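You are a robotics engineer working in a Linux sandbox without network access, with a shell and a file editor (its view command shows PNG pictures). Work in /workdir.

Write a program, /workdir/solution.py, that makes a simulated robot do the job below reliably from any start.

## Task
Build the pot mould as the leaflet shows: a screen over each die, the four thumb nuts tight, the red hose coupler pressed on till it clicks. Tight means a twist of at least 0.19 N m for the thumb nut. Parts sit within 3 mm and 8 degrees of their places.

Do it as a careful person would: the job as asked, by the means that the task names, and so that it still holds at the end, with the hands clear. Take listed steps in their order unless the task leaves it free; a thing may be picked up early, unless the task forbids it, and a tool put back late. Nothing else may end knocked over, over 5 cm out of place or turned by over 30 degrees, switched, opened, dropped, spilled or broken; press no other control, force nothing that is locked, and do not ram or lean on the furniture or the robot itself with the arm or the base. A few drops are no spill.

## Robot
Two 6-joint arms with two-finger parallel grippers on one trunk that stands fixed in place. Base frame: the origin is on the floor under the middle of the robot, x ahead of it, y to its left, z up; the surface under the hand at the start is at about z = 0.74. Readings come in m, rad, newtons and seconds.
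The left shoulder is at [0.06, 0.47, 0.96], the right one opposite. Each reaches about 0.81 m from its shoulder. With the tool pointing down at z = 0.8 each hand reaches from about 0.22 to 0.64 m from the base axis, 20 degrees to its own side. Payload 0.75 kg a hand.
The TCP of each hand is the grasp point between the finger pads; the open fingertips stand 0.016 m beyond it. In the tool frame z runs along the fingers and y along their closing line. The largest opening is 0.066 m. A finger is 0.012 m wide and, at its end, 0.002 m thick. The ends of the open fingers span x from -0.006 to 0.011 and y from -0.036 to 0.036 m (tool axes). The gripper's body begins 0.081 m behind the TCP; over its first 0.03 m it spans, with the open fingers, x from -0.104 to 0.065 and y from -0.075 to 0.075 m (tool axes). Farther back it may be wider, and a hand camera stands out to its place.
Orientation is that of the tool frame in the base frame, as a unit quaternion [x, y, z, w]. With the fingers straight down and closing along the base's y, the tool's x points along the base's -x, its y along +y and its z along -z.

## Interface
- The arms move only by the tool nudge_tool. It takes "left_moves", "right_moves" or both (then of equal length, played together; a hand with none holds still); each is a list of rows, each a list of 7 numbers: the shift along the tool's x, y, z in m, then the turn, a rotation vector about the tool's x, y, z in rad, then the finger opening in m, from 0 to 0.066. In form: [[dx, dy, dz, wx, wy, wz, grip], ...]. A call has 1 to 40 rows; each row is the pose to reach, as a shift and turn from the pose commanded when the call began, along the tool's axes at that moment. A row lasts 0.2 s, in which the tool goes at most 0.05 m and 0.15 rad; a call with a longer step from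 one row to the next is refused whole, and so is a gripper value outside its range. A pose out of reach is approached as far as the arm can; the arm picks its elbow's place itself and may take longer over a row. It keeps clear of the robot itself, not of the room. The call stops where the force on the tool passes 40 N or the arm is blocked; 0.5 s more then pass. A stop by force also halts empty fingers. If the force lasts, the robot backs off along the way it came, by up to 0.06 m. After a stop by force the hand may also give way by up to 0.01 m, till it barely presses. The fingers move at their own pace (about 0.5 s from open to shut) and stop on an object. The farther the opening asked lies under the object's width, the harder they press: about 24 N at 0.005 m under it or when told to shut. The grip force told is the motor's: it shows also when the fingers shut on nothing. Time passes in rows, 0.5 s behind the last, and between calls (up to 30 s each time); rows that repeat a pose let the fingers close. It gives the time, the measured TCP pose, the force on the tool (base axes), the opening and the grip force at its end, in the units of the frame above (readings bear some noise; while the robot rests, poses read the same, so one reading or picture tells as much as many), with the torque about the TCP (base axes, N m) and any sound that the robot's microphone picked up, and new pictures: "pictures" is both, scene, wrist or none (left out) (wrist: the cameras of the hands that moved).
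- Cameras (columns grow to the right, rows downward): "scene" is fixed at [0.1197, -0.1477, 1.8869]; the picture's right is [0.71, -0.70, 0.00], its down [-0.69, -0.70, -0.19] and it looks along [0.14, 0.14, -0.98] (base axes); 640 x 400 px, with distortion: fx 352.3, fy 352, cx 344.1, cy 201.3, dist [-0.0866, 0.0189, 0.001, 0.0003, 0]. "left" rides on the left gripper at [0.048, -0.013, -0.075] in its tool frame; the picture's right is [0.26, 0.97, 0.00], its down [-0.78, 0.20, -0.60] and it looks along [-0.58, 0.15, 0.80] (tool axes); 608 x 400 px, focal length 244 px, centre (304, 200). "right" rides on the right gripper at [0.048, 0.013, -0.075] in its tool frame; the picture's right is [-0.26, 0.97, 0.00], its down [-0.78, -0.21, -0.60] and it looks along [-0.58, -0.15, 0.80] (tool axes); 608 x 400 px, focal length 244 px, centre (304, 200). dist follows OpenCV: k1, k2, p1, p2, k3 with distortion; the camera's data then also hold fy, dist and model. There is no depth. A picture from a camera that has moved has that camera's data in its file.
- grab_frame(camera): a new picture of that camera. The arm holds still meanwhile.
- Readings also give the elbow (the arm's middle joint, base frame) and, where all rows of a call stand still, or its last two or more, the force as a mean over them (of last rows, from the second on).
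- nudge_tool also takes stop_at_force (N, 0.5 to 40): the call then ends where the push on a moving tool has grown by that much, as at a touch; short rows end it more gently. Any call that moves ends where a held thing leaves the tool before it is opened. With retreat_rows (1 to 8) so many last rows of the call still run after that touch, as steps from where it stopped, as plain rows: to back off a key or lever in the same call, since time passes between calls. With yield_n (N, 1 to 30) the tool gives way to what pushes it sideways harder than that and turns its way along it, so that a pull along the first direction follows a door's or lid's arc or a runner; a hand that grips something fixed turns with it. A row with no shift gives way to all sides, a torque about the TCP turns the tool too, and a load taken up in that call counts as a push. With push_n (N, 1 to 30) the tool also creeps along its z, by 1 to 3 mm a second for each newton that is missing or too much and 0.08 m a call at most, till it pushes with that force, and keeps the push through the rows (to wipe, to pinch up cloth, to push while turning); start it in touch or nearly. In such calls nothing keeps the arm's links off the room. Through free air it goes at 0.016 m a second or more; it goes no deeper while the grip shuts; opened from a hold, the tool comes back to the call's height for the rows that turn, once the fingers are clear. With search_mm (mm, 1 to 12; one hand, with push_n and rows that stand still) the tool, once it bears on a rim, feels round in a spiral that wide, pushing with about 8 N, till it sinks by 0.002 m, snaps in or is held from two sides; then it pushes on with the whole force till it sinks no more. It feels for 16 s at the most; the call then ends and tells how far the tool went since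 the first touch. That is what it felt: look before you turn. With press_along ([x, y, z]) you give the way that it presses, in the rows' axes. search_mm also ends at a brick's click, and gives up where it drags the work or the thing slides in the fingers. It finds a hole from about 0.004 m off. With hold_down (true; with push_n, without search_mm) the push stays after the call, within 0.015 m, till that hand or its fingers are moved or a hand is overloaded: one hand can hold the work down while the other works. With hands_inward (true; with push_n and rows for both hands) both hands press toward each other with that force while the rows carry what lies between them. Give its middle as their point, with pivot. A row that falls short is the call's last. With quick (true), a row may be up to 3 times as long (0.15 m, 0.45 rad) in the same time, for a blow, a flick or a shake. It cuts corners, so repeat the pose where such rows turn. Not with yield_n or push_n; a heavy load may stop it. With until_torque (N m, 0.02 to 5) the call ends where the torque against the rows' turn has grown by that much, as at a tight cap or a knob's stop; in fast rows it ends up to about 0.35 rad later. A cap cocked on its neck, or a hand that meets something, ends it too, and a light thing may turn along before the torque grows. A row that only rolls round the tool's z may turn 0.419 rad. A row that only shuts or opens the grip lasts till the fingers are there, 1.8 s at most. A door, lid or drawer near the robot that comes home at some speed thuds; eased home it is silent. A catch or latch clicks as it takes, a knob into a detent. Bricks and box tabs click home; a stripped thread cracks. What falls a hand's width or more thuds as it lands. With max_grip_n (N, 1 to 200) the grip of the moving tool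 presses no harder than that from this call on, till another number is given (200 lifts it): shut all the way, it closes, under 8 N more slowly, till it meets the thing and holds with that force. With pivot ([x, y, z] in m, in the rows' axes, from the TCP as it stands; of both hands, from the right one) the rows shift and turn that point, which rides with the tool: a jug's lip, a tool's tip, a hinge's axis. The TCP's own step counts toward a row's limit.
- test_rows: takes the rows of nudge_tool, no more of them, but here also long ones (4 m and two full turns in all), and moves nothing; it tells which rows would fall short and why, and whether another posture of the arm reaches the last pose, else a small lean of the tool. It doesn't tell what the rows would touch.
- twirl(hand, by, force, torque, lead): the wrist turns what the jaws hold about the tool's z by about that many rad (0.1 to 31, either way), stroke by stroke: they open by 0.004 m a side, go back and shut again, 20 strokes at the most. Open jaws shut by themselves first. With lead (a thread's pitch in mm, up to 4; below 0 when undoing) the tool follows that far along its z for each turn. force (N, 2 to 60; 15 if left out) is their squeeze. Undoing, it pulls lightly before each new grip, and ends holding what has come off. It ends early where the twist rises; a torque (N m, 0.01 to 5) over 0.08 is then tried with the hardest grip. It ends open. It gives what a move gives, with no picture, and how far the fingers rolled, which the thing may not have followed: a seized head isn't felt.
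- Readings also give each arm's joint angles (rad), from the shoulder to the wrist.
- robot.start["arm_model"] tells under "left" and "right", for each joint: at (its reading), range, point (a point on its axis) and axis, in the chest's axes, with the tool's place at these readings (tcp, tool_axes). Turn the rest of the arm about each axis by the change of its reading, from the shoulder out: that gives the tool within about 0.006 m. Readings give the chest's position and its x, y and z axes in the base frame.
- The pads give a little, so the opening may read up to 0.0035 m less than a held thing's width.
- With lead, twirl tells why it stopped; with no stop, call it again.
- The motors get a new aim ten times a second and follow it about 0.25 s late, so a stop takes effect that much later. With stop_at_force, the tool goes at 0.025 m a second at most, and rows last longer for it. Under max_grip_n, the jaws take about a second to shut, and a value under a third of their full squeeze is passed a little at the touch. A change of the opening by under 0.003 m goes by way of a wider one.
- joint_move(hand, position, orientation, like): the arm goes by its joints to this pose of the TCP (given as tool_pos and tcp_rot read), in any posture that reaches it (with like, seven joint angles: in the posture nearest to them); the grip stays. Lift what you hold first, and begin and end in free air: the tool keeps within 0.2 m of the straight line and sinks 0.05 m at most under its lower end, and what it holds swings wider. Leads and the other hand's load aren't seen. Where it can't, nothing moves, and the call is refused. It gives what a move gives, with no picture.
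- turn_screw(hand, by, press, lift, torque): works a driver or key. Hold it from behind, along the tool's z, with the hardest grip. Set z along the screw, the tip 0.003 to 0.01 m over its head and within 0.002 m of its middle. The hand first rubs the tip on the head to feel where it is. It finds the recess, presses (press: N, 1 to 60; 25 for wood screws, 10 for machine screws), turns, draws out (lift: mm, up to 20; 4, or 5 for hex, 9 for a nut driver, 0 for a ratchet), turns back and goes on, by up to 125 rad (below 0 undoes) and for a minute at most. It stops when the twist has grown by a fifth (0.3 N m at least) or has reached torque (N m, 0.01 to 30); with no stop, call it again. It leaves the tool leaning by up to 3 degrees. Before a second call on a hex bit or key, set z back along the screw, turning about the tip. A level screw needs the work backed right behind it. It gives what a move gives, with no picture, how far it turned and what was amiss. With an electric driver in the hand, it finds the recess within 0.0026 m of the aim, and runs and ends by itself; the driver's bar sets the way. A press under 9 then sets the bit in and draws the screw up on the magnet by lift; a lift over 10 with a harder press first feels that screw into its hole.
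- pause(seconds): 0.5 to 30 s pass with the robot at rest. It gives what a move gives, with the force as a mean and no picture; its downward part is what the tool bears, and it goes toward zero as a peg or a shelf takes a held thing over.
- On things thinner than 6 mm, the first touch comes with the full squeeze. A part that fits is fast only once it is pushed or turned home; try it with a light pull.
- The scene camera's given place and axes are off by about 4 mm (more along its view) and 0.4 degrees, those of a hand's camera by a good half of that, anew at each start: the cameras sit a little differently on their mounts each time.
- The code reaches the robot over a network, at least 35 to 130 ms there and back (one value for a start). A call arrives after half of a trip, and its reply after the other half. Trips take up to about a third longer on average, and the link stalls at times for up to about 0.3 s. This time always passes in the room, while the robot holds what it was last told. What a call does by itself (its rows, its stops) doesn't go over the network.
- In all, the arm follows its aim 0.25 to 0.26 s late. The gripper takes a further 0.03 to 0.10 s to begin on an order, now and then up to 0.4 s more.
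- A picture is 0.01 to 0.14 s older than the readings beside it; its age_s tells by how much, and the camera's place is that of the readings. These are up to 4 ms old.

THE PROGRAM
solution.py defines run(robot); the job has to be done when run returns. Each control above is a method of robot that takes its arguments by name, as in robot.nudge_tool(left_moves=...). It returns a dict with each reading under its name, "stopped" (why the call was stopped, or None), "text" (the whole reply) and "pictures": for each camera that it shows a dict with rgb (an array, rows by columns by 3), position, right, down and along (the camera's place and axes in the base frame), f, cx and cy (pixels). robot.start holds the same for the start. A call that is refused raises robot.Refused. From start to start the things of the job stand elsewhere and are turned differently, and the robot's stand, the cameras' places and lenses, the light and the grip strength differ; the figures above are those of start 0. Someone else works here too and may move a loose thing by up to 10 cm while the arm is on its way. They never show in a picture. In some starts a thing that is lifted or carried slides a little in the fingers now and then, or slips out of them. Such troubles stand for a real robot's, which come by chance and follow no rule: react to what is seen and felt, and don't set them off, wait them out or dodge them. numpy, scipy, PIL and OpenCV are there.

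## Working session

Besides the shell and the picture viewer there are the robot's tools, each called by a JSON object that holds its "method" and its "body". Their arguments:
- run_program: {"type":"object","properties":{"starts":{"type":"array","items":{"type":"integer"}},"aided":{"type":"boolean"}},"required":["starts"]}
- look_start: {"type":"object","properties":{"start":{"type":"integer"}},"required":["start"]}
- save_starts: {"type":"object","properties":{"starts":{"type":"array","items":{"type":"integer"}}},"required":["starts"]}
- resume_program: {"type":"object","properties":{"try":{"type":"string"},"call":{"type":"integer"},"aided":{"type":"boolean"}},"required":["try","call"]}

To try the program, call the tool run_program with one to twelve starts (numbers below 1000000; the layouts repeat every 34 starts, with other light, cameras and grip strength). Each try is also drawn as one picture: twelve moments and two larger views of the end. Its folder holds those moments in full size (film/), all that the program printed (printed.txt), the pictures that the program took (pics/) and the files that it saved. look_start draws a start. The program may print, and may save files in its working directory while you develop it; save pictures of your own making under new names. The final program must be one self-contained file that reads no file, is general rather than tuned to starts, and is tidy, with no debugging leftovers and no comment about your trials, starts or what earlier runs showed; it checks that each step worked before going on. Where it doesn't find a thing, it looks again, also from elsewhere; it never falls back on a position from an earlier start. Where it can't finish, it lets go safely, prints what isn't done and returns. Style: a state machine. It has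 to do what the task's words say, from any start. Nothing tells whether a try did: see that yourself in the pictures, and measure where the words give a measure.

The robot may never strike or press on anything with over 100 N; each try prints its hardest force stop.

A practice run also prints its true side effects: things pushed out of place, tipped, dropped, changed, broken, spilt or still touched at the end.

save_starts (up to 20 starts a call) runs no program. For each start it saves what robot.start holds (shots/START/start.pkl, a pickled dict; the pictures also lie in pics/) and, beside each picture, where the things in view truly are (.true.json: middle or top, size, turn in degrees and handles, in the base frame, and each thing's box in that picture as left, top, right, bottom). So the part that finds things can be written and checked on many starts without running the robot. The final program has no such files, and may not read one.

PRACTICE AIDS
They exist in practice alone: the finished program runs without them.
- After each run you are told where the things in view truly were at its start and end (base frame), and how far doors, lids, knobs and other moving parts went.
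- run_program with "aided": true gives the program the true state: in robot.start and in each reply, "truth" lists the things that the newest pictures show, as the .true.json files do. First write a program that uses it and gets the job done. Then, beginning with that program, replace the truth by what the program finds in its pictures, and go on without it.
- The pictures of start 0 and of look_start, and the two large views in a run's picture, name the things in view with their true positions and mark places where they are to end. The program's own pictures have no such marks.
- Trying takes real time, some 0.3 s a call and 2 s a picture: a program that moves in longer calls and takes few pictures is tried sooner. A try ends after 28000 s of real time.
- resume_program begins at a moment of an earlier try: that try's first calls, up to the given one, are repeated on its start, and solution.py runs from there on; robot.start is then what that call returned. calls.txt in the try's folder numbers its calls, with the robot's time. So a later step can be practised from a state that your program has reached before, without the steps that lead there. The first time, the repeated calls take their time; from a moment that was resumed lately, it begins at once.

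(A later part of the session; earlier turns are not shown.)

```bash
cd /workdir && cat src/30_picture.py src/40_arm.py
```

```text
# ---------------------------------------------------------------------------------------------
# Pictures and edge matching
# ---------------------------------------------------------------------------------------------

class Picture:
    """A picture with its camera's `frame`. `blind` marks pixels of the robot, `known` those of known things."""

    def __init__(self, data):
        self.rgb = data["rgb"]
        axes = np.array([data["right"], data["down"], data["along"]]).T
        self.frame = pose(data["position"], Rotation.from_matrix(axes).as_matrix())
        self.focal = np.array([data["f"], data.get("fy", data["f"])])
        self.centre = np.array([data["cx"], data["cy"]]) - 0.5
        self.distortion = data.get("dist")
        self.size = np.array(self.rgb.shape[1::-1])
        self.blind = np.zeros(self.rgb.shape[:2], np.uint8)
        self.blind[:3] = self.blind[-3:] = self.blind[:, :3] = self.blind[:, -3:] = 1
        self.known = np.zeros_like(self.blind)
        logs = cv2.GaussianBlur(np.log(self.rgb.astype(np.float32) + 25), (0, 0), 0.8)
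        self.tones = logs @ np.float32([[1 / 3, 1 / 3, 1 / 3], [0.7, 0, -0.7], [0.5, -1, 0.5]]).T
        self.slopes = [cv2.Sobel(self.tones, cv2.CV_32F, dx, 1 - dx, scale=1 / 8) for dx in (1, 0)]

    def project(self, points):
        """Pixels of points that are given in the camera's frame."""
        flat = points[..., :2] / np.maximum(points[..., 2:], 5 * MM)
        if self.distortion is not None:
            k1, k2, p1, p2, k3 = self.distortion
            x, y = flat[..., 0], flat[..., 1]
            r = np.minimum(x * x + y * y, 2)
            gain = 1 + r * (k1 + r * (k2 + r * k3))
            flat = np.stack([x * gain + 2 * p1 * x * y + p2 * (r + 2 * x * x),
                             y * gain + 2 * p2 * x * y + p1 * (r + 2 * y * y)], -1)
        return flat * self.focal + self.centre

    def pixels(self, points):
        """Pixels of points that are given in the base frame."""
        return self.project(apply(inverse(self.frame), points))

    def cover(self, mask, points, rim=0):
        """Paint the convex hull of points in the camera's frame into the mask."""
        hull = cv2.convexHull(self.project(points).clip(-4000, 4000).round().astype(np.int32))
        cv2.fillConvexPoly(mask, hull, 1)
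        if rim:
            cv2.polylines(mask, [hull], True, 1, 2 * rim)

    @staticmethod
    def sample(image, pixels):
        if not pixels.size:
            return np.zeros(pixels.shape[:-1] + image.shape[2:], image.dtype)
        grid = np.float32(pixels if pixels.ndim == 3 else pixels[None])
        values = cv2.remap(image, grid, None, cv2.INTER_LINEAR, borderMode=cv2.BORDER_REPLICATE)
        return values if pixels.ndim == 3 else values[0]

    def shows(self, pixels):
        return self.sample(self.blind, pixels) == 0

    def contrast(self, pixels, normals):
        """Edge strength across each normal (N, 2) at its row of pixels (N, K, 2)."""
        gx, gy = (self.sample(slope, pixels) for slope in self.slopes)
        nx, ny = np.float32(normals).T[:, :, None, None]
        across, along = gx * nx + gy * ny, gx * ny - gy * nx
        return np.maximum(np.sqrt(np.einsum("ijk,ijk->ij", across, across))
                          - np.sqrt(np.einsum("ijk,ijk->ij", along, along)), 0)

    @cached_property
    def colours(self):
        """Masks of the kit's colours, judged against the table's own colour."""
        grid = np.mgrid[0.3:0.66:0.01, -0.5:0.5:0.01].reshape(2, -1).T
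        spots = self.pixels(np.c_[grid, np.full(len(grid), TABLE)])
        spots = spots[self.sample(self.blind | self.known, spots) == 0]
        table = np.median(self.sample(self.tones, spots) if len(spots) > 50 else self.tones[self.blind == 0], 0)
        light, warm, pink = np.moveaxis(self.tones - table, 2, 0)
        red = (warm > 0.06) & (pink > 0.025 + 0.35 * warm)
        brass = (warm > 0.28) & (pink < 0.1 * warm)
        blue = warm < -0.25
        plain = ~(red | brass | blue)
        busy = np.hypot(self.slopes[0][..., 0], self.slopes[1][..., 0]) > 0.025
        masks = {"red": red, "brass": brass, "blue": blue, "black": plain & (light < -0.36),
                 "steel": plain & (busy | (light > 0.25) | (light < -0.25) | (pink > 0.013)),
                 "table": (abs(light) < 0.36) & (abs(warm) < 0.035) & (abs(pink) < 0.016)}
        return {name: np.float32(mask & (self.blind == 0)) for name, mask in masks.items()}


class Contour:
    """The edge points of a shape that a picture can show, for a pose in the camera's frame."""

    def __init__(self, picture, shape, relative, screens=(), most=500):
        self.picture = picture
        samples, outline = shape.edges(inverse(relative)[:3, 3])
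        points = apply(relative, samples[:, :3])
        pixels = picture.project(points)
        tangents = (picture.project(points + 1e-5 * samples[:, 3:6] @ relative[:3, :3].T) - pixels) / 1e-5
        scale = np.linalg.norm(tangents, axis=1) + 1e-9
        weights = np.minimum(scale * samples[:, 12] / 3, 1) * np.where(outline, 1, 0.4)
        keep = np.flatnonzero((points[:, 2] > 0.02) & picture.shows(pixels))
        for other, other_relative in screens:
            if len(keep):
                back = inverse(other_relative)
                keep = keep[~other.hides(back[:3, 3], apply(back, points[keep]))]
        self.share = weights[keep].sum() / (weights.sum() + 1e-9)
        stride = len(keep) / most
        if stride > 1:
            keep, weights = keep[(np.arange(most) * stride).astype(int)], weights * stride
        self.points, self.weights = samples[keep, :3], weights[keep]
        self.normals = np.c_[tangents[keep, 1], -tangents[keep, 0]] / scale[keep, None]
        self.amount = self.weights.sum()

    @classmethod
    def of_lines(cls, picture, lines, relative):
        """A contour made of straight lines (N, 2, 3) that are all in view."""
        contour, count = cls.__new__(cls), 24
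        along = np.linspace(0.1, 0.9, count)[:, None]
        tangents = np.diff(picture.project(apply(relative, lines)), axis=1)[:, 0]
        normals = tangents[:, ::-1] * (1, -1) / np.linalg.norm(tangents, axis=1)[:, None]
        contour.picture, contour.normals = picture, np.repeat(normals, count, 0)
        contour.points = np.vstack([a + along * (b - a) for a, b in lines])
        contour.weights, contour.amount = np.ones(len(contour.points)), len(contour.points)
        return contour

    def scores(self, pixels):
        """How well the contour lies on edges for each of K placements (N, K, 2)."""
        contrast = self.picture.contrast(pixels, self.normals)
        return self.weights @ (self.picture.shows(pixels) * contrast / (contrast + 0.03)) / self.amount

    def measure(self, relative, reach):
        """Each point's distance to the likeliest edge, its weight, and its rate with the pose."""
        points = apply(relative, self.points)
        steps = np.arange(-reach - 1, reach + 1.01, 0.5)
        pixels = self.picture.project(points)[:, None] + self.normals[:, None] * steps[:, None]
        profile = self.picture.contrast(pixels, self.normals)
        inner = profile[:, 2:-2]
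        peaks = (inner >= profile[:, 1:-3]) & (inner > profile[:, 3:-1]) & self.picture.shows(pixels[:, 2:-2])
        merit = peaks * inner / (inner + 0.03) * np.exp(-(steps[2:-2] / reach) ** 2)
        best, rows = merit.argmax(1) + 2, np.arange(len(points))
        before, peak, after = (profile[rows, best + k] for k in (-2, 0, 2))
        gaps = steps[best] + np.clip((before - after) / np.minimum(before - 2 * peak + after, -1e-6) / 2, -0.5, 0.5)
        weights = self.weights * (merit.max(1) > 0) * peak ** 2 / (peak ** 2 + 0.012 ** 2)
        pull = np.c_[self.normals, -(self.normals * points[:, :2]).sum(1) / points[:, 2]]
        pull = pull * self.picture.focal[0] / points[:, 2:] @ relative[:3, :3]
        return gaps, weights, np.c_[pull, np.cross(self.points, pull)]

    def equations(self, relative, reach):
        """Robust normal equations for a nudge of the pose."""
        gaps, weights, rates = self.measure(relative, reach)
        weights = weights / (1 + (gaps / (0.6 * reach)) ** 2) ** 2 / (0.5 * reach) ** 2
        return rates.T @ (rates * weights[:, None]), rates.T @ (weights * gaps)

    def quality(self, relative):
        """The share of the contour that lies on an edge."""
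        gaps, weights, _ = self.measure(relative, 2)
        slack = 0.5 + 0.25 * MM * self.picture.focal[0] / norm(relative[:3, 3])
        return float(weights @ np.exp(-0.5 * (gaps / slack) ** 2) / self.amount)


def fit_alone(picture, shape, frame, covariance, screens=(), reaches=(4, 3, 3, 2, 2, 1.5)):
    """Fit one shape with the camera held fixed. Gives its pose, the quality and the share in view."""
    start = relative = inverse(picture.frame) @ frame
    prior = np.linalg.inv(covariance + 1e-12 * np.eye(6))
    for count, reach in enumerate(reaches):
        if count % 3 == 0:
            contour = Contour(picture, shape, relative, screens, most=250)
            if contour.amount < 3:
                return frame, 0.0, 0.0
        matrix, vector = contour.equations(relative, reach)
        relative = nudged(relative, np.linalg.solve(matrix + prior, vector - prior @ between(start, relative)))
    return picture.frame @ relative, contour.quality(relative), contour.share


def sweep(picture, shape, frames, offsets, screens=(), keep=1):
    """Try each pose at each offset (base frame) and give the best few poses."""
    found = []
    for frame in frames:
        contour = Contour(picture, shape, inverse(picture.frame) @ frame, screens, most=110)
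        if contour.amount > 3 and contour.share > 0.15:
            points = apply(frame, np.vstack([contour.points, contour.points.mean(0)]))
            pixels = picture.pixels(points)[:, None]
            rates = (picture.pixels(points[:, None] + np.eye(3) * 1e-5) - pixels) / 1e-5
            common = np.float32(picture.pixels(points[-1] + offsets) - pixels[-1])
            own = np.float32(offsets) @ np.float32(rates[:-1] - rates[-1])
            scores = contour.scores(np.float32(pixels[:-1]) + common + own)
            found.append((scores.max(), shifted(frame, *offsets[scores.argmax()])))
    return [frame for _, frame in sorted(found, key=lambda entry: -entry[0])[:keep]]


def level_grid(reach, step):
    line = np.linspace(-reach, reach, 2 * int(np.ceil(reach / step)) + 1)
    return np.stack(np.meshgrid(line, line, [0.0]), -1).reshape(-1, 3)


def freedom(kind, frame, pivot, spread):
    """The covariance of a nudge of a part that may shift, and turn about a pivot, in its parent's axes."""
    root = adjoint(inverse(frame) @ pose(pivot)) * spread
    root[5] *= kind.folds > 0
    return root @ root.T


def resting_freedom(kind, frame, shift, turn=10 * DEG):
    """For a part on a level surface. One that is not upright may rest a little unevenly."""
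    uneven = np.array([1.5 * MM, 3 * DEG, 3 * DEG]) * (lean_of(frame) > 2 * DEG)
    return freedom(kind, frame, kind.middle(frame), np.r_[shift, shift, uneven, turn])


def held_freedom(kind, frame):
    """For a part between the fingers; `frame` is in the tool's."""
    return freedom(kind, frame, PINCH, np.r_[1.5 * MM, 0.4 * MM, 1.5 * MM, 1 * DEG, 2.5 * DEG, 1 * DEG])


# ---------------------------------------------------------------------------------------------
# Finding things
# ---------------------------------------------------------------------------------------------

TOPPLED = 25 * DEG
WORK_AREA = np.mgrid[0.16:0.86:0.003, -0.82:0.82:0.003].transpose(1, 2, 0)
BLOBS = {"bar": (5, 35, 0.12), "die": (17, 9, 0.35), "nut": (18, 7, 0.33), "coupler": (7, 6, 0.03),
         "screen": (18, 11, 0.33)}     # height of the colour and blur in mm, least share of it


@dataclass
class Sighting:
    kind: Kind
    frame: np.ndarray
    merit: float


def find_plate(picture):
    starts = [pose((x, y, TABLE), rot_z(yaw * DEG))
              for x in (0.42, 0.58) for y in (-0.24, -0.08, 0.08, 0.24) for yaw in (-8, -4, 0, 4, 8)]
    fits = [fit_alone(picture, PLATE, frame, resting_freedom(BASE, frame, 10 * MM))
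            for frame in sweep(picture, PLATE, starts, level_grid(0.08, 3 * MM), keep=6)]
    frame, quality, _ = max(fits, key=lambda fit: fit[1], default=(None, 0, 0))
    return Sighting(BASE, frame, quality)


def find_leaflet(picture, plate):
    """The pose of the leaflet's foot, which is somewhere behind the plate."""
    starts = [plate @ pose((0.21, y, 0), rot_z(yaw * DEG)) for y in (-0.16, 0, 0.16) for yaw in range(-21, 22, 3)]
    fits = [fit_alone(picture, LEAFLET, frame, resting_freedom(BASE, frame, 10 * MM))
            for frame in sweep(picture, LEAFLET, starts, level_grid(0.08, 4 * MM), keep=4)]
    frame, quality, _ = max(fits, key=lambda fit: fit[1], default=(None, 0, 0))
    return frame if quality > 0.3 else None


def colour_spots(picture, family):
    """Places on the table where the picture shows the family's colour outside the known things."""
    height, blur, least = BLOBS[family]
    colour = next(kind.colour for kind in KINDS if kind.family == family)
    places = np.dstack([WORK_AREA, np.full(WORK_AREA.shape[:2], TABLE + height * MM)])
    pixels = picture.pixels(places)
    plan = picture.sample(picture.colours[colour] * (picture.known == 0), pixels)
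    hidden = np.float32(picture.known | picture.blind)
    table = picture.sample(np.maximum(picture.colours["table"], 0.5 * hidden), pixels)
    share = cv2.GaussianBlur(plan, (0, 0), blur / 3) - 0.6 * cv2.GaussianBlur(plan, (0, 0), blur)
    peaks = (share > least) & (share == cv2.dilate(share, np.ones((9, 9))))
    peaks = np.argwhere(peaks & (cv2.GaussianBlur(table, (0, 0), 12) > 0.25))
    peaks = sorted(peaks, key=lambda at: -share[tuple(at)])[:2 * COUNTS[family] + 3]
    return [np.r_[WORK_AREA[tuple(at)], TABLE] for at in peaks]


def colour_merit(picture, kind, frame):
    """How far the part's pixels have its colour, and those round it the table's (0 to 1)."""
    relative = inverse(picture.frame) @ frame
    body, painted = np.zeros_like(picture.blind), np.zeros_like(picture.blind)
    for solid in kind.shape.solids:
        picture.cover(body, apply(relative, solid.corners))
        picture.cover(painted, apply(relative, solid.corners), rim=2)
    free = (picture.blind == 0) & (picture.known == 0)
    inside = (body > 0) & free
    around = (cv2.dilate(painted, np.ones((5, 5))) > painted) & free
    if not inside.any() or not around.any():
        return 0.0
    colour, usual = {"bar": ("blue", 0.55), "coupler": ("red", 0.04), "screen": ("steel", 0.7)}.get(
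        kind.family, (kind.colour, 0.85))
    return float(min(picture.colours[colour][inside].mean() / usual, 1)
                 * min(1.5 * picture.colours["table"][around].mean(), 1))


def identify(picture, family, place, screens, toppled):
    """The part of the family that best explains the picture near a place on the table."""
    pixel = norm(place - picture.frame[:3, 3]) / picture.focal[0]
    offsets = level_grid(0.1, 4 * MM) if family == "bar" else level_grid(16 * MM, min(3 * pixel, 2 * MM))
    best = Sighting(None, None, 0.0)
    for kind in KINDS:
        if kind.family == family:
            starts = kind.rests(place, toppled)
            for start in sweep(picture, kind.shape, starts, offsets, screens * (family != "bar"), 2 + 4 * toppled):
                frame, quality, share = fit_alone(
                    picture, kind.shape, start, resting_freedom(kind, start, 5 * MM), screens)
                merit = quality * min(share / 0.6, 1) * colour_merit(picture, kind, frame) * likelihood(frame)
                if merit > best.merit:
                    best = Sighting(kind, frame, merit)
    return best


def likelihood(frame):
    """A toppled pose is fitted more freely, so it has to fit better than an upright one."""
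    return 0.92 if lean_of(frame) > TOPPLED else 1.0


# ---------------------------------------------------------------------------------------------
# Arms
# ---------------------------------------------------------------------------------------------

UPPER_ARM, UPPER_KINK, FOREARM, HAND = 0.30586, 0.1961, 0.3, 0.1997
JOINT_LOW = np.array([-3.0, -1.8, 0.36, -3.0, 0.1, -3.03])
JOINT_HIGH = np.array([3.0, 1.215, 3.0, 3.0, 2.18, 3.03])
STIFFNESS = np.array([240.0, 240, 240, 80, 80, 80])     # N m per rad
WIDE = 0.066
DOWN = np.diag([-1.0, 1.0, -1.0])
PINCH = np.array([3.7, 0, 14.5]) * MM       # where the fingertips meet a part, in the tool frame

# How far an arm may differ from its readings: shoulder place and tilt, joint zeros, link lengths,
# sag of the three lifting joints, the hand's seat on the wrist, and a stray that is new in each posture.
STRAY = np.array([0.5 * MM] * 3 + [0.15 * DEG] * 3)
ARM_SPREAD = np.r_[[5 * MM] * 3, [0.003] * 2, 0.012, 0.012, 0.02, 0.04, 0.04, 0.06, [1.5 * MM] * 2,
                   [0.008] * 3, [1.5 * MM] * 3, [0.005] * 2, STRAY]


class Trouble(Exception):
    """A step did not work out."""


def hand_pose(place, yaw, tilt):
    """The tool with its fingertips at a place, leaning by `tilt` from straight down toward `yaw`."""
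    return pose(place, rot_z(yaw) @ rot_y(-tilt) @ DOWN) @ pose(-PINCH)


def hand_angles(frame):
    yaw = np.arctan2(-frame[0, 1], frame[1, 1])
    return yaw, np.arctan2(-frame[2, 0], -frame[2, 2])


def sag(joints):
    """How far the joints hang from their aims."""
    return np.array([0, 0.010 + 0.015 * np.sin(joints[1] + UPPER_KINK), 0.010, 0, 0, 0])


def slack(joints):
    """How far the joints trail their aims."""
    return np.array([0.004, 0, 0, 0.002, 0.003, 0.0045]) + 0.62 * sag(joints)


class Arm:
    """One arm: its calibrated kinematics, its camera and its moves, which are made in joint space.

    `joints` are the angles as read, `aim` the commanded ones. Poses are true ones unless they are
    called nominal.
    """

    def __init__(self, robot, side, belief):
        self.robot, self.side, self.belief = robot, side, belief
        self.sign = 1 if side == "left" else -1
        start = robot.start
        self.shoulder = np.round(np.add(start["chest position"], start["arm_model"][side]["point"][1]), 3)
        self.mount = pose((0.048, -0.0127 * self.sign, -0.075),
                          rot_z(self.sign * 165.16 * DEG) @ rot_y(36.65 * DEG) @ rot_z(-90 * DEG))
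        self.block = belief.add(ARM_SPREAD)
        self.errors = np.zeros(len(ARM_SPREAD))
        self.senses = np.array([-self.sign, 1, 1, -self.sign, 1, -self.sign])
        self.trim = np.zeros(6)
        self.synced = False
        self.held = None
        self.load = 0.0
        self.parked = False
        self.heard = ""
        self.read(start)
        self.aim = self.goal = self.joints
        self.grip = self.opening

    # Kinematics

    def forward(self, joints, errors=None):
        """The tool's pose at these readings: the nominal one, or with the given errors."""
        e = np.zeros(len(ARM_SPREAD)) if errors is None else errors
        q = joints + e[5:11]
        q[[1, 2, 4]] += e[13:16] * np.sin([q[1] + UPPER_KINK, q[1] + q[2], q[1] + q[2] + q[4]])
        turn = rot_of((e[3], e[4], 0)) @ rot_z(q[0])
        elbow = self.shoulder + e[:3] + turn @ rot_y(q[1] + UPPER_KINK)[:, 2] * (UPPER_ARM + e[11])
        turn = turn @ rot_y(q[1] + q[2])
        wrist = pose(elbow + turn[:, 2] * (FOREARM + e[12]), turn @ rot_z(q[3]) @ rot_y(q[4]) @ rot_z(q[5]))
        return nudged(wrist, np.r_[e[16:19] + HAND * UP, e[19:21], 0] + e[21:])

    def nominal_joints(self, frame):
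        """Joint angles for a nominal pose; beyond reach the elbow's bend goes on below zero."""
        wrist = frame[:3, 3] - HAND * frame[:3, 2] - self.shoulder
        cosine = (wrist @ wrist - UPPER_ARM ** 2 - FOREARM ** 2) / (2 * UPPER_ARM * FOREARM)
        bend = np.arccos(np.clip(cosine, -1, 1))
        heading = np.arctan2(wrist[1], wrist[0])
        lift = (np.arctan2(np.hypot(*wrist[:2]), wrist[2])
                - np.arctan2(FOREARM * np.sin(bend), UPPER_ARM + FOREARM * np.cos(bend)))
        m = (rot_z(heading) @ rot_y(lift + bend)).T @ frame[:3, :3]
        return np.array([heading, lift - UPPER_KINK, bend + UPPER_KINK - max(cosine - 1, 0),
                         np.arctan2(m[1, 2], m[0, 2]), np.arccos(np.clip(m[2, 2], -1, 1)),
                         np.arctan2(m[2, 1], -m[2, 0])])

    def solve(self, frame):
        """The readings at which the tool truly has this pose."""
        joints = self.nominal_joints(frame)
        for _ in range(3):
            slip = inverse(self.forward(joints, self.errors)) @ self.forward(joints)
            joints = self.nominal_joints(frame @ slip)
        return joints

    def jacobian(self, joints):
        """The TCP's velocity and spin (base frame) for each joint's turn."""
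        here = self.forward(joints)
        steps = [between(here, self.forward(joints + 1e-5 * unit)) / 1e-5 for unit in np.eye(6)]
        return np.kron(np.eye(2), here[:3, :3]) @ np.array(steps).T

    @property
    def tool(self):
        return self.forward(self.joints, self.errors)

    def camera_frame(self, errors):
        return self.forward(self.joints, errors) @ self.mount

    def heading(self, place):
        return np.arctan2(place[1] - self.shoulder[1], place[0] - self.shoulder[0])

    # Readings

    def read(self, reply):
        joints = np.delete(reply[self.side + "_joint angles"], 2) * self.senses
        miss = reply[self.side + "_tool_pos"] - self.forward(joints)[:3, 3]
        rates = self.jacobian(joints)[:3]
        self.joints = joints + rates.T @ np.linalg.solve(rates @ rates.T + 0.1 * np.eye(3), miss)
        self.opening = min(reply[self.side + "_width"], WIDE)
        self.squeeze = reply[self.side + "_finger_force"]
        self.force = np.array(reply[self.side + "_force"])
        self.moment = np.array(reply[self.side + "_moment"])
        self.heard += str(reply.get("heard", ""))

    def wait(self):
        self.read(self.robot.pause(seconds=0.5))

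    def picture(self):
        """A new picture of the hand's camera with the fingers masked."""
        self.wait()
        picture = Picture(self.robot.grab_frame(camera=self.side)["pictures"][self.side])
        self.errors[-6:] = 0
        self.belief.reset(self.block[-6:], np.diag(STRAY ** 2))
        picture.frame = self.camera_frame(self.errors)
        for piece in FINGER_PIECES:
            for points in both_fingers(piece, self.opening):
                picture.cover(picture.blind, apply(inverse(self.mount), points), rim=4)
        return picture

    def fit_mount(self):
        """Find the camera's place on the hand from the outline of the fingertips. True if it fits."""
        picture = Picture(self.robot.grab_frame(camera=self.side)["pictures"][self.side])
        lines = np.vstack(both_fingers(FINGER_OUTLINE, self.opening))
        contour = Contour.of_lines(picture, lines, inverse(self.mount))
        prior = np.diag(np.array([3 * MM] * 3 + [0.002] * 3) ** -2)
        fits = []
        for offset in level_grid(2 * MM, 2 * MM):
            relative = inverse(self.mount) @ pose(offset)
            for reach in (8, 8, 6, 6, 4, 4, 3, 2, 2):
                matrix, vector = contour.equations(relative, reach)
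                so_far = between(inverse(self.mount), relative)
                relative = nudged(relative, np.linalg.solve(matrix + prior, vector - prior @ so_far))
            fits.append((contour.quality(relative), relative))
        quality, relative = max(fits, key=lambda fit: fit[0])
        log("mount", self.side, "%.2f" % quality, between(self.mount, inverse(relative)) * 1e3)
        if quality > 0.75:
            self.mount = inverse(relative)
        return quality > 0.75

    # Moves

    def divided(self, start, stops, shift, turn):
        """Joint angles that lead from the start through the stops in steps of at most this size."""
        rows = [start]
        for stop in stops:
            frames = [self.forward(joints) for joints in np.linspace(rows[-1], stop, 4)]
            steps = [between(a, b) for a, b in zip(frames, frames[1:])]
            need = 3 * max(max(norm(step[:3]) / shift, norm(step[3:]) / turn) for step in steps)
            rows += list(np.linspace(rows[-1], stop, int(need) + 2)[1:])
        return rows[1:]

    def command(self, aims):
        """Send these motor aims as rows."""
        aims = self.divided(self.aim, np.clip(aims, JOINT_LOW, JOINT_HIGH), 0.049, 0.148)
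        while aims:
            origin, rows = self.forward(self.aim), []
            while aims and len(rows) < 40 and (not rows or norm(rows[-1][3:6]) < 2.6):
                self.aim = aims.pop(0)
                trace(self)
                rows.append([*between(origin, self.forward(self.aim)).tolist(), self.grip])
            reply = self.robot.nudge_tool(**{self.side + "_moves": rows})
            self.read(reply)
            note(self, reply)
            if reply["stopped"] or "out of reach" in reply["text"]:
                self.aim, self.synced = self.joints - sag(self.joints), False
                raise Trouble(f"the {self.side} arm fell short: {reply['stopped'] or 'out of reach'}")

    def sync(self):
        """In free air, command the present pose outright, so that the aim is known exactly."""
        joints = np.clip(self.joints - sag(self.joints), JOINT_LOW, JOINT_HIGH)
        frame = self.forward(joints)
        self.read(self.robot.joint_move(
            hand=self.side, position=frame[:3, 3].tolist(), like=np.insert(joints * self.senses, 2, 0).tolist(),
            orientation=Rotation.from_matrix(frame[:3, :3]).as_quat().tolist()))
        self.aim, self.synced = joints, True

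    def follow(self, goals, pace=1.0, press=0.0):
        """Lead the joints through these readings, allowing for sag, slack and load; press down in N."""
        goals = np.array(self.divided(self.joints, goals, 0.045 * pace, 0.135 * max(pace, 0.5)))
        ways = np.clip(np.diff(goals, axis=0, prepend=[self.joints]) / 0.002, -1, 1)
        self.command([goal - sag(goal) + way * slack(goal) - self.trim
                      + self.jacobian(goal)[2] * (self.load - press) / STIFFNESS for goal, way in zip(goals, ways)])
        self.goal = goals[-1]

    def go(self, *frames, pace=1.0, press=0.0):
        self.follow([self.solve(frame) for frame in frames], pace, press)

    def slide(self, frame, pace):
        """Go to a pose along a straight line."""
        step = between(self.tool, frame)
        shares = np.linspace(0, 1, int(max(norm(step[:3]) / 0.02, norm(step[3:]) / 0.12)) + 2)[1:]
        self.go(*[nudged(self.tool, share * step) for share in shares], pace=pace)

    def learn(self, gain):
        """In free air, trim the aim by part of what the joints fell short."""
        self.trim = np.clip(self.trim + gain * (self.joints - self.goal), -0.02, 0.02)

    def miss(self, frame):
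        return apply(self.tool, PINCH) - apply(frame, PINCH)

    def settle(self, frame, tolerance, tries=4):
        for _ in range(tries):
            self.slide(frame, 0.3)
            self.learn(0.5)
            log("  settle", self.miss(frame) * 1e3)
            if norm(self.miss(frame) * (1, 1, 0.5)) < tolerance:
                break

        self.grip = float(np.clip(opening, 0, WIDE))
        self.command([self.aim])
```

```bash
cd /workdir && cat src/50_world.py
```

```text
# ---------------------------------------------------------------------------------------------
# What is believed about the cameras, the arms and the things
# ---------------------------------------------------------------------------------------------

NEAR = 0.27     # from how far a hand's camera tells the kinds apart for sure


def least_merit(family):
    """How well a part must fit to count as found. Steel stands out little from the table."""
    return 0.43 if family in ("screen", "coupler") else 0.5


class Belief:
    """The joint covariance of everything that is estimated; each owner keeps its own mean."""

    def __init__(self):
        self.covariance = np.zeros((0, 0))

    def add(self, spread):
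        block = np.arange(len(spread)) + len(self.covariance)
        self.covariance = np.pad(self.covariance, (0, len(spread)))
        self.loosen(block, np.diag(np.square(spread)))
        return block

    def loosen(self, block, covariance):
        self.covariance[np.ix_(block, block)] += covariance

    def reset(self, block, covariance):
        self.covariance[block] = self.covariance[:, block] = 0
        self.loosen(block, covariance)


class SceneCamera:
    def __init__(self, robot, belief):
        self.robot = robot
        self.given = Picture(robot.start["pictures"]["scene"]).frame
        self.block = belief.add([4 * MM, 4 * MM, 8 * MM] + [0.35 * DEG] * 3)
        self.errors = np.zeros(6)
        self.held = None

    def camera_frame(self, errors):
        return nudged(self.given, errors)

    def picture(self):
        picture = Picture(self.robot.grab_frame(camera="scene")["pictures"]["scene"])
        picture.frame = self.camera_frame(self.errors)
        return picture


class Thing:
    """A part. Its `frame` is in the base frame, or in the tool's while an arm holds it."""

    def __init__(self, kind, frame, block):
        self.kind, self.frame, self.block = kind, frame, block
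        self.sure = False                   # has its kind been checked from near by?
        self.slot = None
        self.quality = self.share = 0.0     # in the last picture
        self.failures = 0

    @property
    def place(self):
        return self.frame[:3, 3]

    @property
    def middle(self):
        return self.kind.middle(self.frame)


class World:
    """Tracks the things and calibrates arms and cameras on them, with one Kalman filter."""

    def __init__(self, robot):
        self.belief = Belief()
        self.arms = [Arm(robot, side, self.belief) for side in ("left", "right")]
        self.scene = SceneCamera(robot, self.belief)
        self.things = []
        self.plate = self.leaflet = self.rim = self.table = None
        self.traces = {}        # for each family, where a part of it was last lost

    def add(self, sighting):
        thing = Thing(sighting.kind, sighting.frame, self.belief.add(np.zeros(6)))
        self.things.append(thing)
        self.put(thing, sighting.frame, resting_freedom(thing.kind, sighting.frame, 20 * MM))
        return thing

    def put(self, thing, frame, covariance):
        thing.frame = frame
        self.belief.reset(thing.block, covariance)

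    def standing(self):
        return [thing for thing in self.things if all(thing is not arm.held for arm in self.arms)]

    def loose(self):
        return [thing for thing in self.standing() if thing is not self.plate and not thing.slot]

    def seat(self, slot):
        return self.plate.frame @ slot.frame

    def mark_table(self):
        """Take the area that the things span as known to be table."""
        feet = np.vstack([apply(thing.frame, thing.kind.shape.corners)[:, :2] for thing in self.standing()])
        self.rim = cv2.convexHull(np.float32(feet))
        spots = np.insert(WORK_AREA[::5, ::5].reshape(-1, 2), 2, TABLE, axis=1)
        self.table = [spot for spot in spots if self.bears([spot])]

    def bears(self, points):
        return all(cv2.pointPolygonTest(self.rim, (float(x), float(y)), False) > 0 for x, y, _ in points)

    @staticmethod
    def relative(camera, picture, thing):
        return inverse(camera.mount if thing is camera.held else picture.frame) @ thing.frame

    def in_view(self, camera, picture):
        """The things that may show in the picture, with their poses in the camera's frame."""
        found = {}
        for thing in self.standing():
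            relative = self.relative(camera, picture, thing)
            corners = apply(relative, thing.kind.shape.corners)
            pixels = picture.project(corners[corners[:, 2] > 0.01])
            if ((pixels > 0) & (pixels < picture.size)).all(1).any():
                found[thing] = relative
        if camera.held:
            found[camera.held] = self.relative(camera, picture, camera.held)
        return found

    @staticmethod
    def screens(view, thing=None):
        """The shapes in view that may hide the thing, or all of them."""
        def overlaps(other):
            a, b = view[thing][:3, 3], view[other][:3, 3]
            widths = sum(1.3 * np.hypot(t.kind.radius, t.kind.height) / norm(view[t][:3, 3]) for t in (thing, other))
            return norm(a / norm(a) - b / norm(b)) < widths
        return [(other.kind.shape, relative) for other, relative in view.items()
                if other is not thing and (thing is None or overlaps(other))]

    def contours(self, camera, picture):
        view = self.in_view(camera, picture)
        farthest = np.inf if camera is self.scene else 0.5
        found = {}
        for thing, relative in view.items():
            if norm(relative[:3, 3]) < farthest:
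                contour = Contour(picture, thing.kind.shape, relative, self.screens(view, thing))
                if contour.amount > 6:
                    found[thing] = contour
        return found

    def turned_onto_edges(self, camera, picture, reach):
        """Camera poses, turned by up to `reach`, at which the contours lie best on edges."""
        contours = self.contours(camera, picture)
        shifts = np.float32(level_grid(reach * picture.focal[0], 2)[:, :2])
        side = round(len(shifts) ** 0.5)
        found = []
        for roll in level_grid(reach, 1.2 * DEG)[:, 0][:2 * int(np.ceil(reach / (1.2 * DEG))) + 1]:
            frame, total = picture.frame @ pose(rot=rot_z(roll)), np.zeros(len(shifts))
            for thing, contour in contours.items():
                if thing is not camera.held:
                    pixels = np.float32(picture.project(apply(inverse(frame) @ thing.frame, contour.points)))
                    flat = np.float32((pixels - picture.centre) / picture.focal)
                    moved = pixels[:, None] + shifts + flat[:, None] * (flat @ shifts.T)[..., None]
                    total += contour.scores(moved) * contour.amount
            total = cv2.GaussianBlur(total.reshape(side, side), (0, 0), 1).ravel()
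            right, down = shifts[total.argmax()] / picture.focal
            found.append((total.max(), frame @ pose(rot=rot_of((down, -right, 0)))))
        return [frame for _, frame in sorted(found, key=lambda entry: -entry[0])[:3]]

    def camera_rates(self, camera):
        """How the camera's pose changes with each entry of the belief."""
        frame = camera.camera_frame(camera.errors)
        rates = np.zeros((6, len(self.belief.covariance)))
        for index, unit in zip(camera.block, np.eye(len(camera.block))):
            rates[:, index] = between(frame, camera.camera_frame(camera.errors + 1e-5 * unit)) / 1e-5
        return rates

    def turn_doubt(self, camera):
        """How far the camera may be turned from its believed pose, seen from the plate."""
        frame = camera.camera_frame(camera.errors)
        rates = self.camera_rates(camera)[3:]
        rates[:, self.plate.block[3:]] -= frame[:3, :3].T @ self.plate.frame[:3, :3]
        return np.sqrt(np.linalg.eigvalsh(rates @ self.belief.covariance @ rates.T)[-1])

    def update(self, camera, picture):
        """Fit all that is believed to the picture."""
        for thing in self.things:
            thing.quality = thing.share = 0.0
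        frame = picture.frame = camera.camera_frame(camera.errors)
        covariance, rates, doubt = self.belief.covariance, self.camera_rates(camera), self.turn_doubt(camera)
        starts = [frame]
        if doubt > 0.6 * DEG and camera is not self.scene:
            starts += self.turned_onto_edges(camera, picture, min(3 * doubt, 10 * DEG))
        gain = covariance @ rates.T @ np.linalg.inv(rates @ covariance @ rates.T)
        fits = [Fit(self, camera, picture, rates, gain @ between(frame, start)) for start in starts]
        max(fits, key=lambda fit: fit.merit).commit()

    def screens_of(self, camera, picture, thing):
        return self.screens({**self.in_view(camera, picture), thing: self.relative(camera, picture, thing)}, thing)

    def seek_held(self, arm, picture):
        """Find the held part in the picture, also if it has slid, swung or twisted in the fingers."""
        thing, tool = arm.held, picture.frame @ inverse(arm.mount)
        shape, covariance = thing.kind.shape, held_freedom(thing.kind, thing.frame)
        frame, quality, _ = fit_alone(picture, shape, tool @ thing.frame, covariance)
        starts = [tool @ turned(thing.frame, PINCH, rot_y(swing * DEG))
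                  for swing in range(-24, 25, 3 if thing.kind.family == "bar" else 8)]
        if thing.kind.folds == 4 and abs(thing.frame[1, :2]).min() > 0.1:
            starts += [tool @ thing.frame @ pose(rot=rot_z(twist * DEG)) for twist in range(-45, 45, 3)]
        offsets = level_grid(10 * MM, 1 * MM)[:, (0, 2, 1)] @ tool[:3, :3].T
        fits = [fit_alone(picture, shape, start, held_freedom(thing.kind, inverse(tool) @ start))
                for start in sweep(picture, shape, starts, offsets, keep=3)]
        frame, best, _ = max(fits + [(frame, quality + 0.08, 1)], key=lambda fit: fit[1])
        moved = between(tool @ thing.frame, frame)
        log("  held", thing.kind.name, "%.2f" % quality, ["%.2f" % f[1] for f in fits], moved * 1e3)
        if best <= Fit.GOOD:
            return False
        if best > quality + 0.08 or norm(moved[:3]) > 1.5 * MM:
            self.put(thing, inverse(tool) @ frame, held_freedom(thing.kind, inverse(tool) @ frame))
        else:
            self.belief.loosen(thing.block, covariance / 16)
        return True

    def seek_standing(self, camera, picture, thing):
        """Find a loose part in the picture round its believed pose, and tell round from square."""
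        screens, fits = self.screens_of(camera, picture, thing), []
        ground = np.r_[thing.middle[:2], apply(thing.frame, thing.kind.shape.corners)[:, 2].min()]
        for kind in [kind for kind in KINDS if kind.family == thing.kind.family]:
            yaws = range(-4, 5) if kind.folds == 2 else range(-45, 45, 9) if kind.folds else [0]
            starts = [turned(thing.frame, thing.middle, rot_z(yaw * DEG)) for yaw in yaws]
            if lean_of(thing.frame) > TOPPLED or kind.sides and kind.family in self.traces and not thing.sure:
                starts += kind.rests(ground, toppled=True)
            offsets, keep = level_grid(15 * MM, 1.25 * MM), 2 + len(starts) // 12
            for start in sweep(picture, kind.shape, starts, offsets, screens, keep):
                frame, quality, share = fit_alone(
                    picture, kind.shape, start, resting_freedom(kind, start, 8 * MM), screens)
                fits.append(Sighting(kind, frame, quality * min(share / 0.3, 1) * likelihood(frame)))
        best = max(fits, key=lambda fit: fit.merit, default=Sighting(thing.kind, thing.frame, 0))
        log("  seek", thing.kind.name, ["%s%.0f %.2f" % (f.kind.name[0], lean_of(f.frame) / DEG, f.merit) for f in fits], (best.kind.middle(best.frame) - thing.middle) * 1e3)
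        if best.merit < least_merit(best.kind.family):
            return False
        thing.kind, thing.sure = best.kind, norm(thing.place - picture.frame[:3, 3]) < NEAR
        self.put(thing, best.frame, resting_freedom(best.kind, best.frame, 8 * MM))
        return True

    def lacking(self):
        """The families of which not all parts are known."""
        return [family for family, count in COUNTS.items()
                if sum(thing.kind.family == family for thing in self.things) < count]

    def forget(self, thing, place):
        """Give up a part that is not where it was believed to be; `place` is where to look first."""
        log("FORGET", thing.kind.name, place)
        self.things.remove(thing)
        self.traces[thing.kind.family] = place

    def review(self, camera, picture):
        """Check the loose parts nearby whose kind is not sure or that did not show. True if any was found."""
        found = False
        for thing in self.loose():
            poor = thing.quality < Fit.GOOD
            near = norm(thing.place - picture.frame[:3, 3]) < NEAR + 0.08 * poor
            if near and thing.share > 0.6 and (poor or not thing.sure):
                if self.seek_standing(camera, picture, thing):
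                    found = True
                elif thing.quality < 0.3:
                    self.forget(thing, thing.middle)
        return found

    def sightings(self, camera, picture, family):
        """What may be parts of the family among the unknown things on the table, the likeliest first."""
        view = self.in_view(camera, picture)
        for thing, relative in view.items():
            for solid in thing.kind.shape.solids:
                picture.cover(picture.known, apply(relative, solid.corners), rim=1)
        found = [identify(picture, family, spot, self.screens(view), family in self.traces)
                 for spot in colour_spots(picture, family)[:5 if family in self.traces else None]
                 if camera is self.scene or norm(spot - picture.frame[:3, 3]) < 0.5]
        return sorted((sighting for sighting in found if sighting.kind), key=lambda sighting: -sighting.merit)

    def discover(self, camera, picture):
        """Add the missing parts that the picture shows. True if there are any."""
        count = len(self.things)
        for family in self.lacking():
            least = 0.36 if camera is self.scene else least_merit(family)
            for sighting in self.sightings(camera, picture, family):
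                gap = min(norm(sighting.kind.middle(sighting.frame) - thing.middle) for thing in self.standing())
                log("sighted", sighting.kind.name, fmt(sighting.frame), "%.2f" % sighting.merit) if sighting.merit > 0.25 else None
                if sighting.merit > least and gap > (0.05 if family == "bar" else 0.022) and family in self.lacking():
                    self.add(sighting)
        return len(self.things) > count

    def look(self, camera, thing=None):
        """Take a picture and learn from it. With a thing: search for it, and tell if it was found."""
        picture = camera.picture()
        found = thing is not None and (self.seek_held(camera, picture) if thing is camera.held
                                       else self.seek_standing(camera, picture, thing))
        if thing in self.loose() and not found:
            self.forget(thing, thing.middle)
        self.update(camera, picture)
        if camera is self.scene or self.turn_doubt(camera) < 0.3 * DEG:
            reviewed = camera is not self.scene and self.review(camera, picture)
            if self.discover(camera, picture) or reviewed:
                self.update(camera, picture)
        record(self, camera, picture)
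        return found and thing in self.things


class Fit:
    """One attempt to explain a picture by a change of all that the world believes."""

    GOOD = 0.4

    def __init__(self, world, camera, picture, camera_rates, change):
        self.world, self.camera, self.picture, self.change = world, camera, picture, change
        picture.frame = self.camera_frame()
        self.contours = world.contours(camera, picture)
        self.rates = {}
        for thing in self.contours:
            rates = -adjoint(inverse(thing.frame) @ picture.frame) @ camera_rates * (thing is not camera.held)
            rates[:, thing.block] = np.eye(6)
            self.rates[thing] = rates
        self.used = list(self.contours)
        for reach in (3, 2) if camera is world.scene else (8, 6, 5, 4, 3, 3, 2):
            self.step(reach)
        self.judge()
        self.used = [thing for thing in self.contours if self.qualities[thing] > self.GOOD * self.leniency(thing)]
        for reach in (2, 1.5):
            self.step(reach)
        self.judge()

    def leniency(self, thing):
        return 0.6 if thing is self.world.plate else 1.0

    def camera_frame(self):
        return self.camera.camera_frame(self.camera.errors + self.change[self.camera.block])

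    def relatives(self, things):
        eye = inverse(self.camera_frame())
        return [(thing, (inverse(self.camera.mount) if thing is self.camera.held else eye)
                 @ nudged(thing.frame, self.change[thing.block])) for thing in things]

    def step(self, reach):
        covariance = self.world.belief.covariance
        self.information, pull = np.zeros_like(covariance), np.zeros(len(covariance))
        for thing, relative in self.relatives(self.used):
            matrix, vector = self.contours[thing].equations(relative, reach)
            rates = self.rates[thing]
            bias = 0.15 * MM + 0.15 * norm(relative[:3, 3]) / self.picture.focal[0]
            sight = relative[:3, :3].T @ relative[:3, 3] / thing.kind.radius
            doubt = np.diag([bias] * 3 + [bias / thing.kind.radius] * 3) ** 2
            doubt[:3, :3] += np.outer(sight, sight) * (bias * 0.7) ** 2
            discount = rates.T @ np.linalg.inv(np.eye(6) + matrix @ doubt)
            self.information += discount @ matrix @ rates
            pull += discount @ (vector + matrix @ rates @ self.change)
        self.change = np.linalg.solve(np.eye(len(pull)) + covariance @ self.information, covariance @ pull)

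    def judge(self):
        self.qualities = {thing: self.contours[thing].quality(relative)
                          for thing, relative in self.relatives(self.contours)}
        amounts = [contour.amount for contour in self.contours.values()]
        self.merit = float(np.dot(amounts, list(self.qualities.values())) / (sum(amounts) + 5))

    def commit(self):
        belief = self.world.belief
        trace(None, self.merit)
        for thing, contour in self.contours.items():
            thing.quality, thing.share = self.qualities[thing], contour.share
        self.picture.frame = self.camera_frame()
        for owner in (*self.world.arms, self.world.scene):
            owner.errors = owner.errors + self.change[owner.block]
        for thing in self.world.things:
            thing.frame = nudged(thing.frame, self.change[thing.block])
        after = np.linalg.solve(np.eye(len(self.change)) + belief.covariance @ self.information, belief.covariance)
        belief.covariance = (after + after.T) / 2
```

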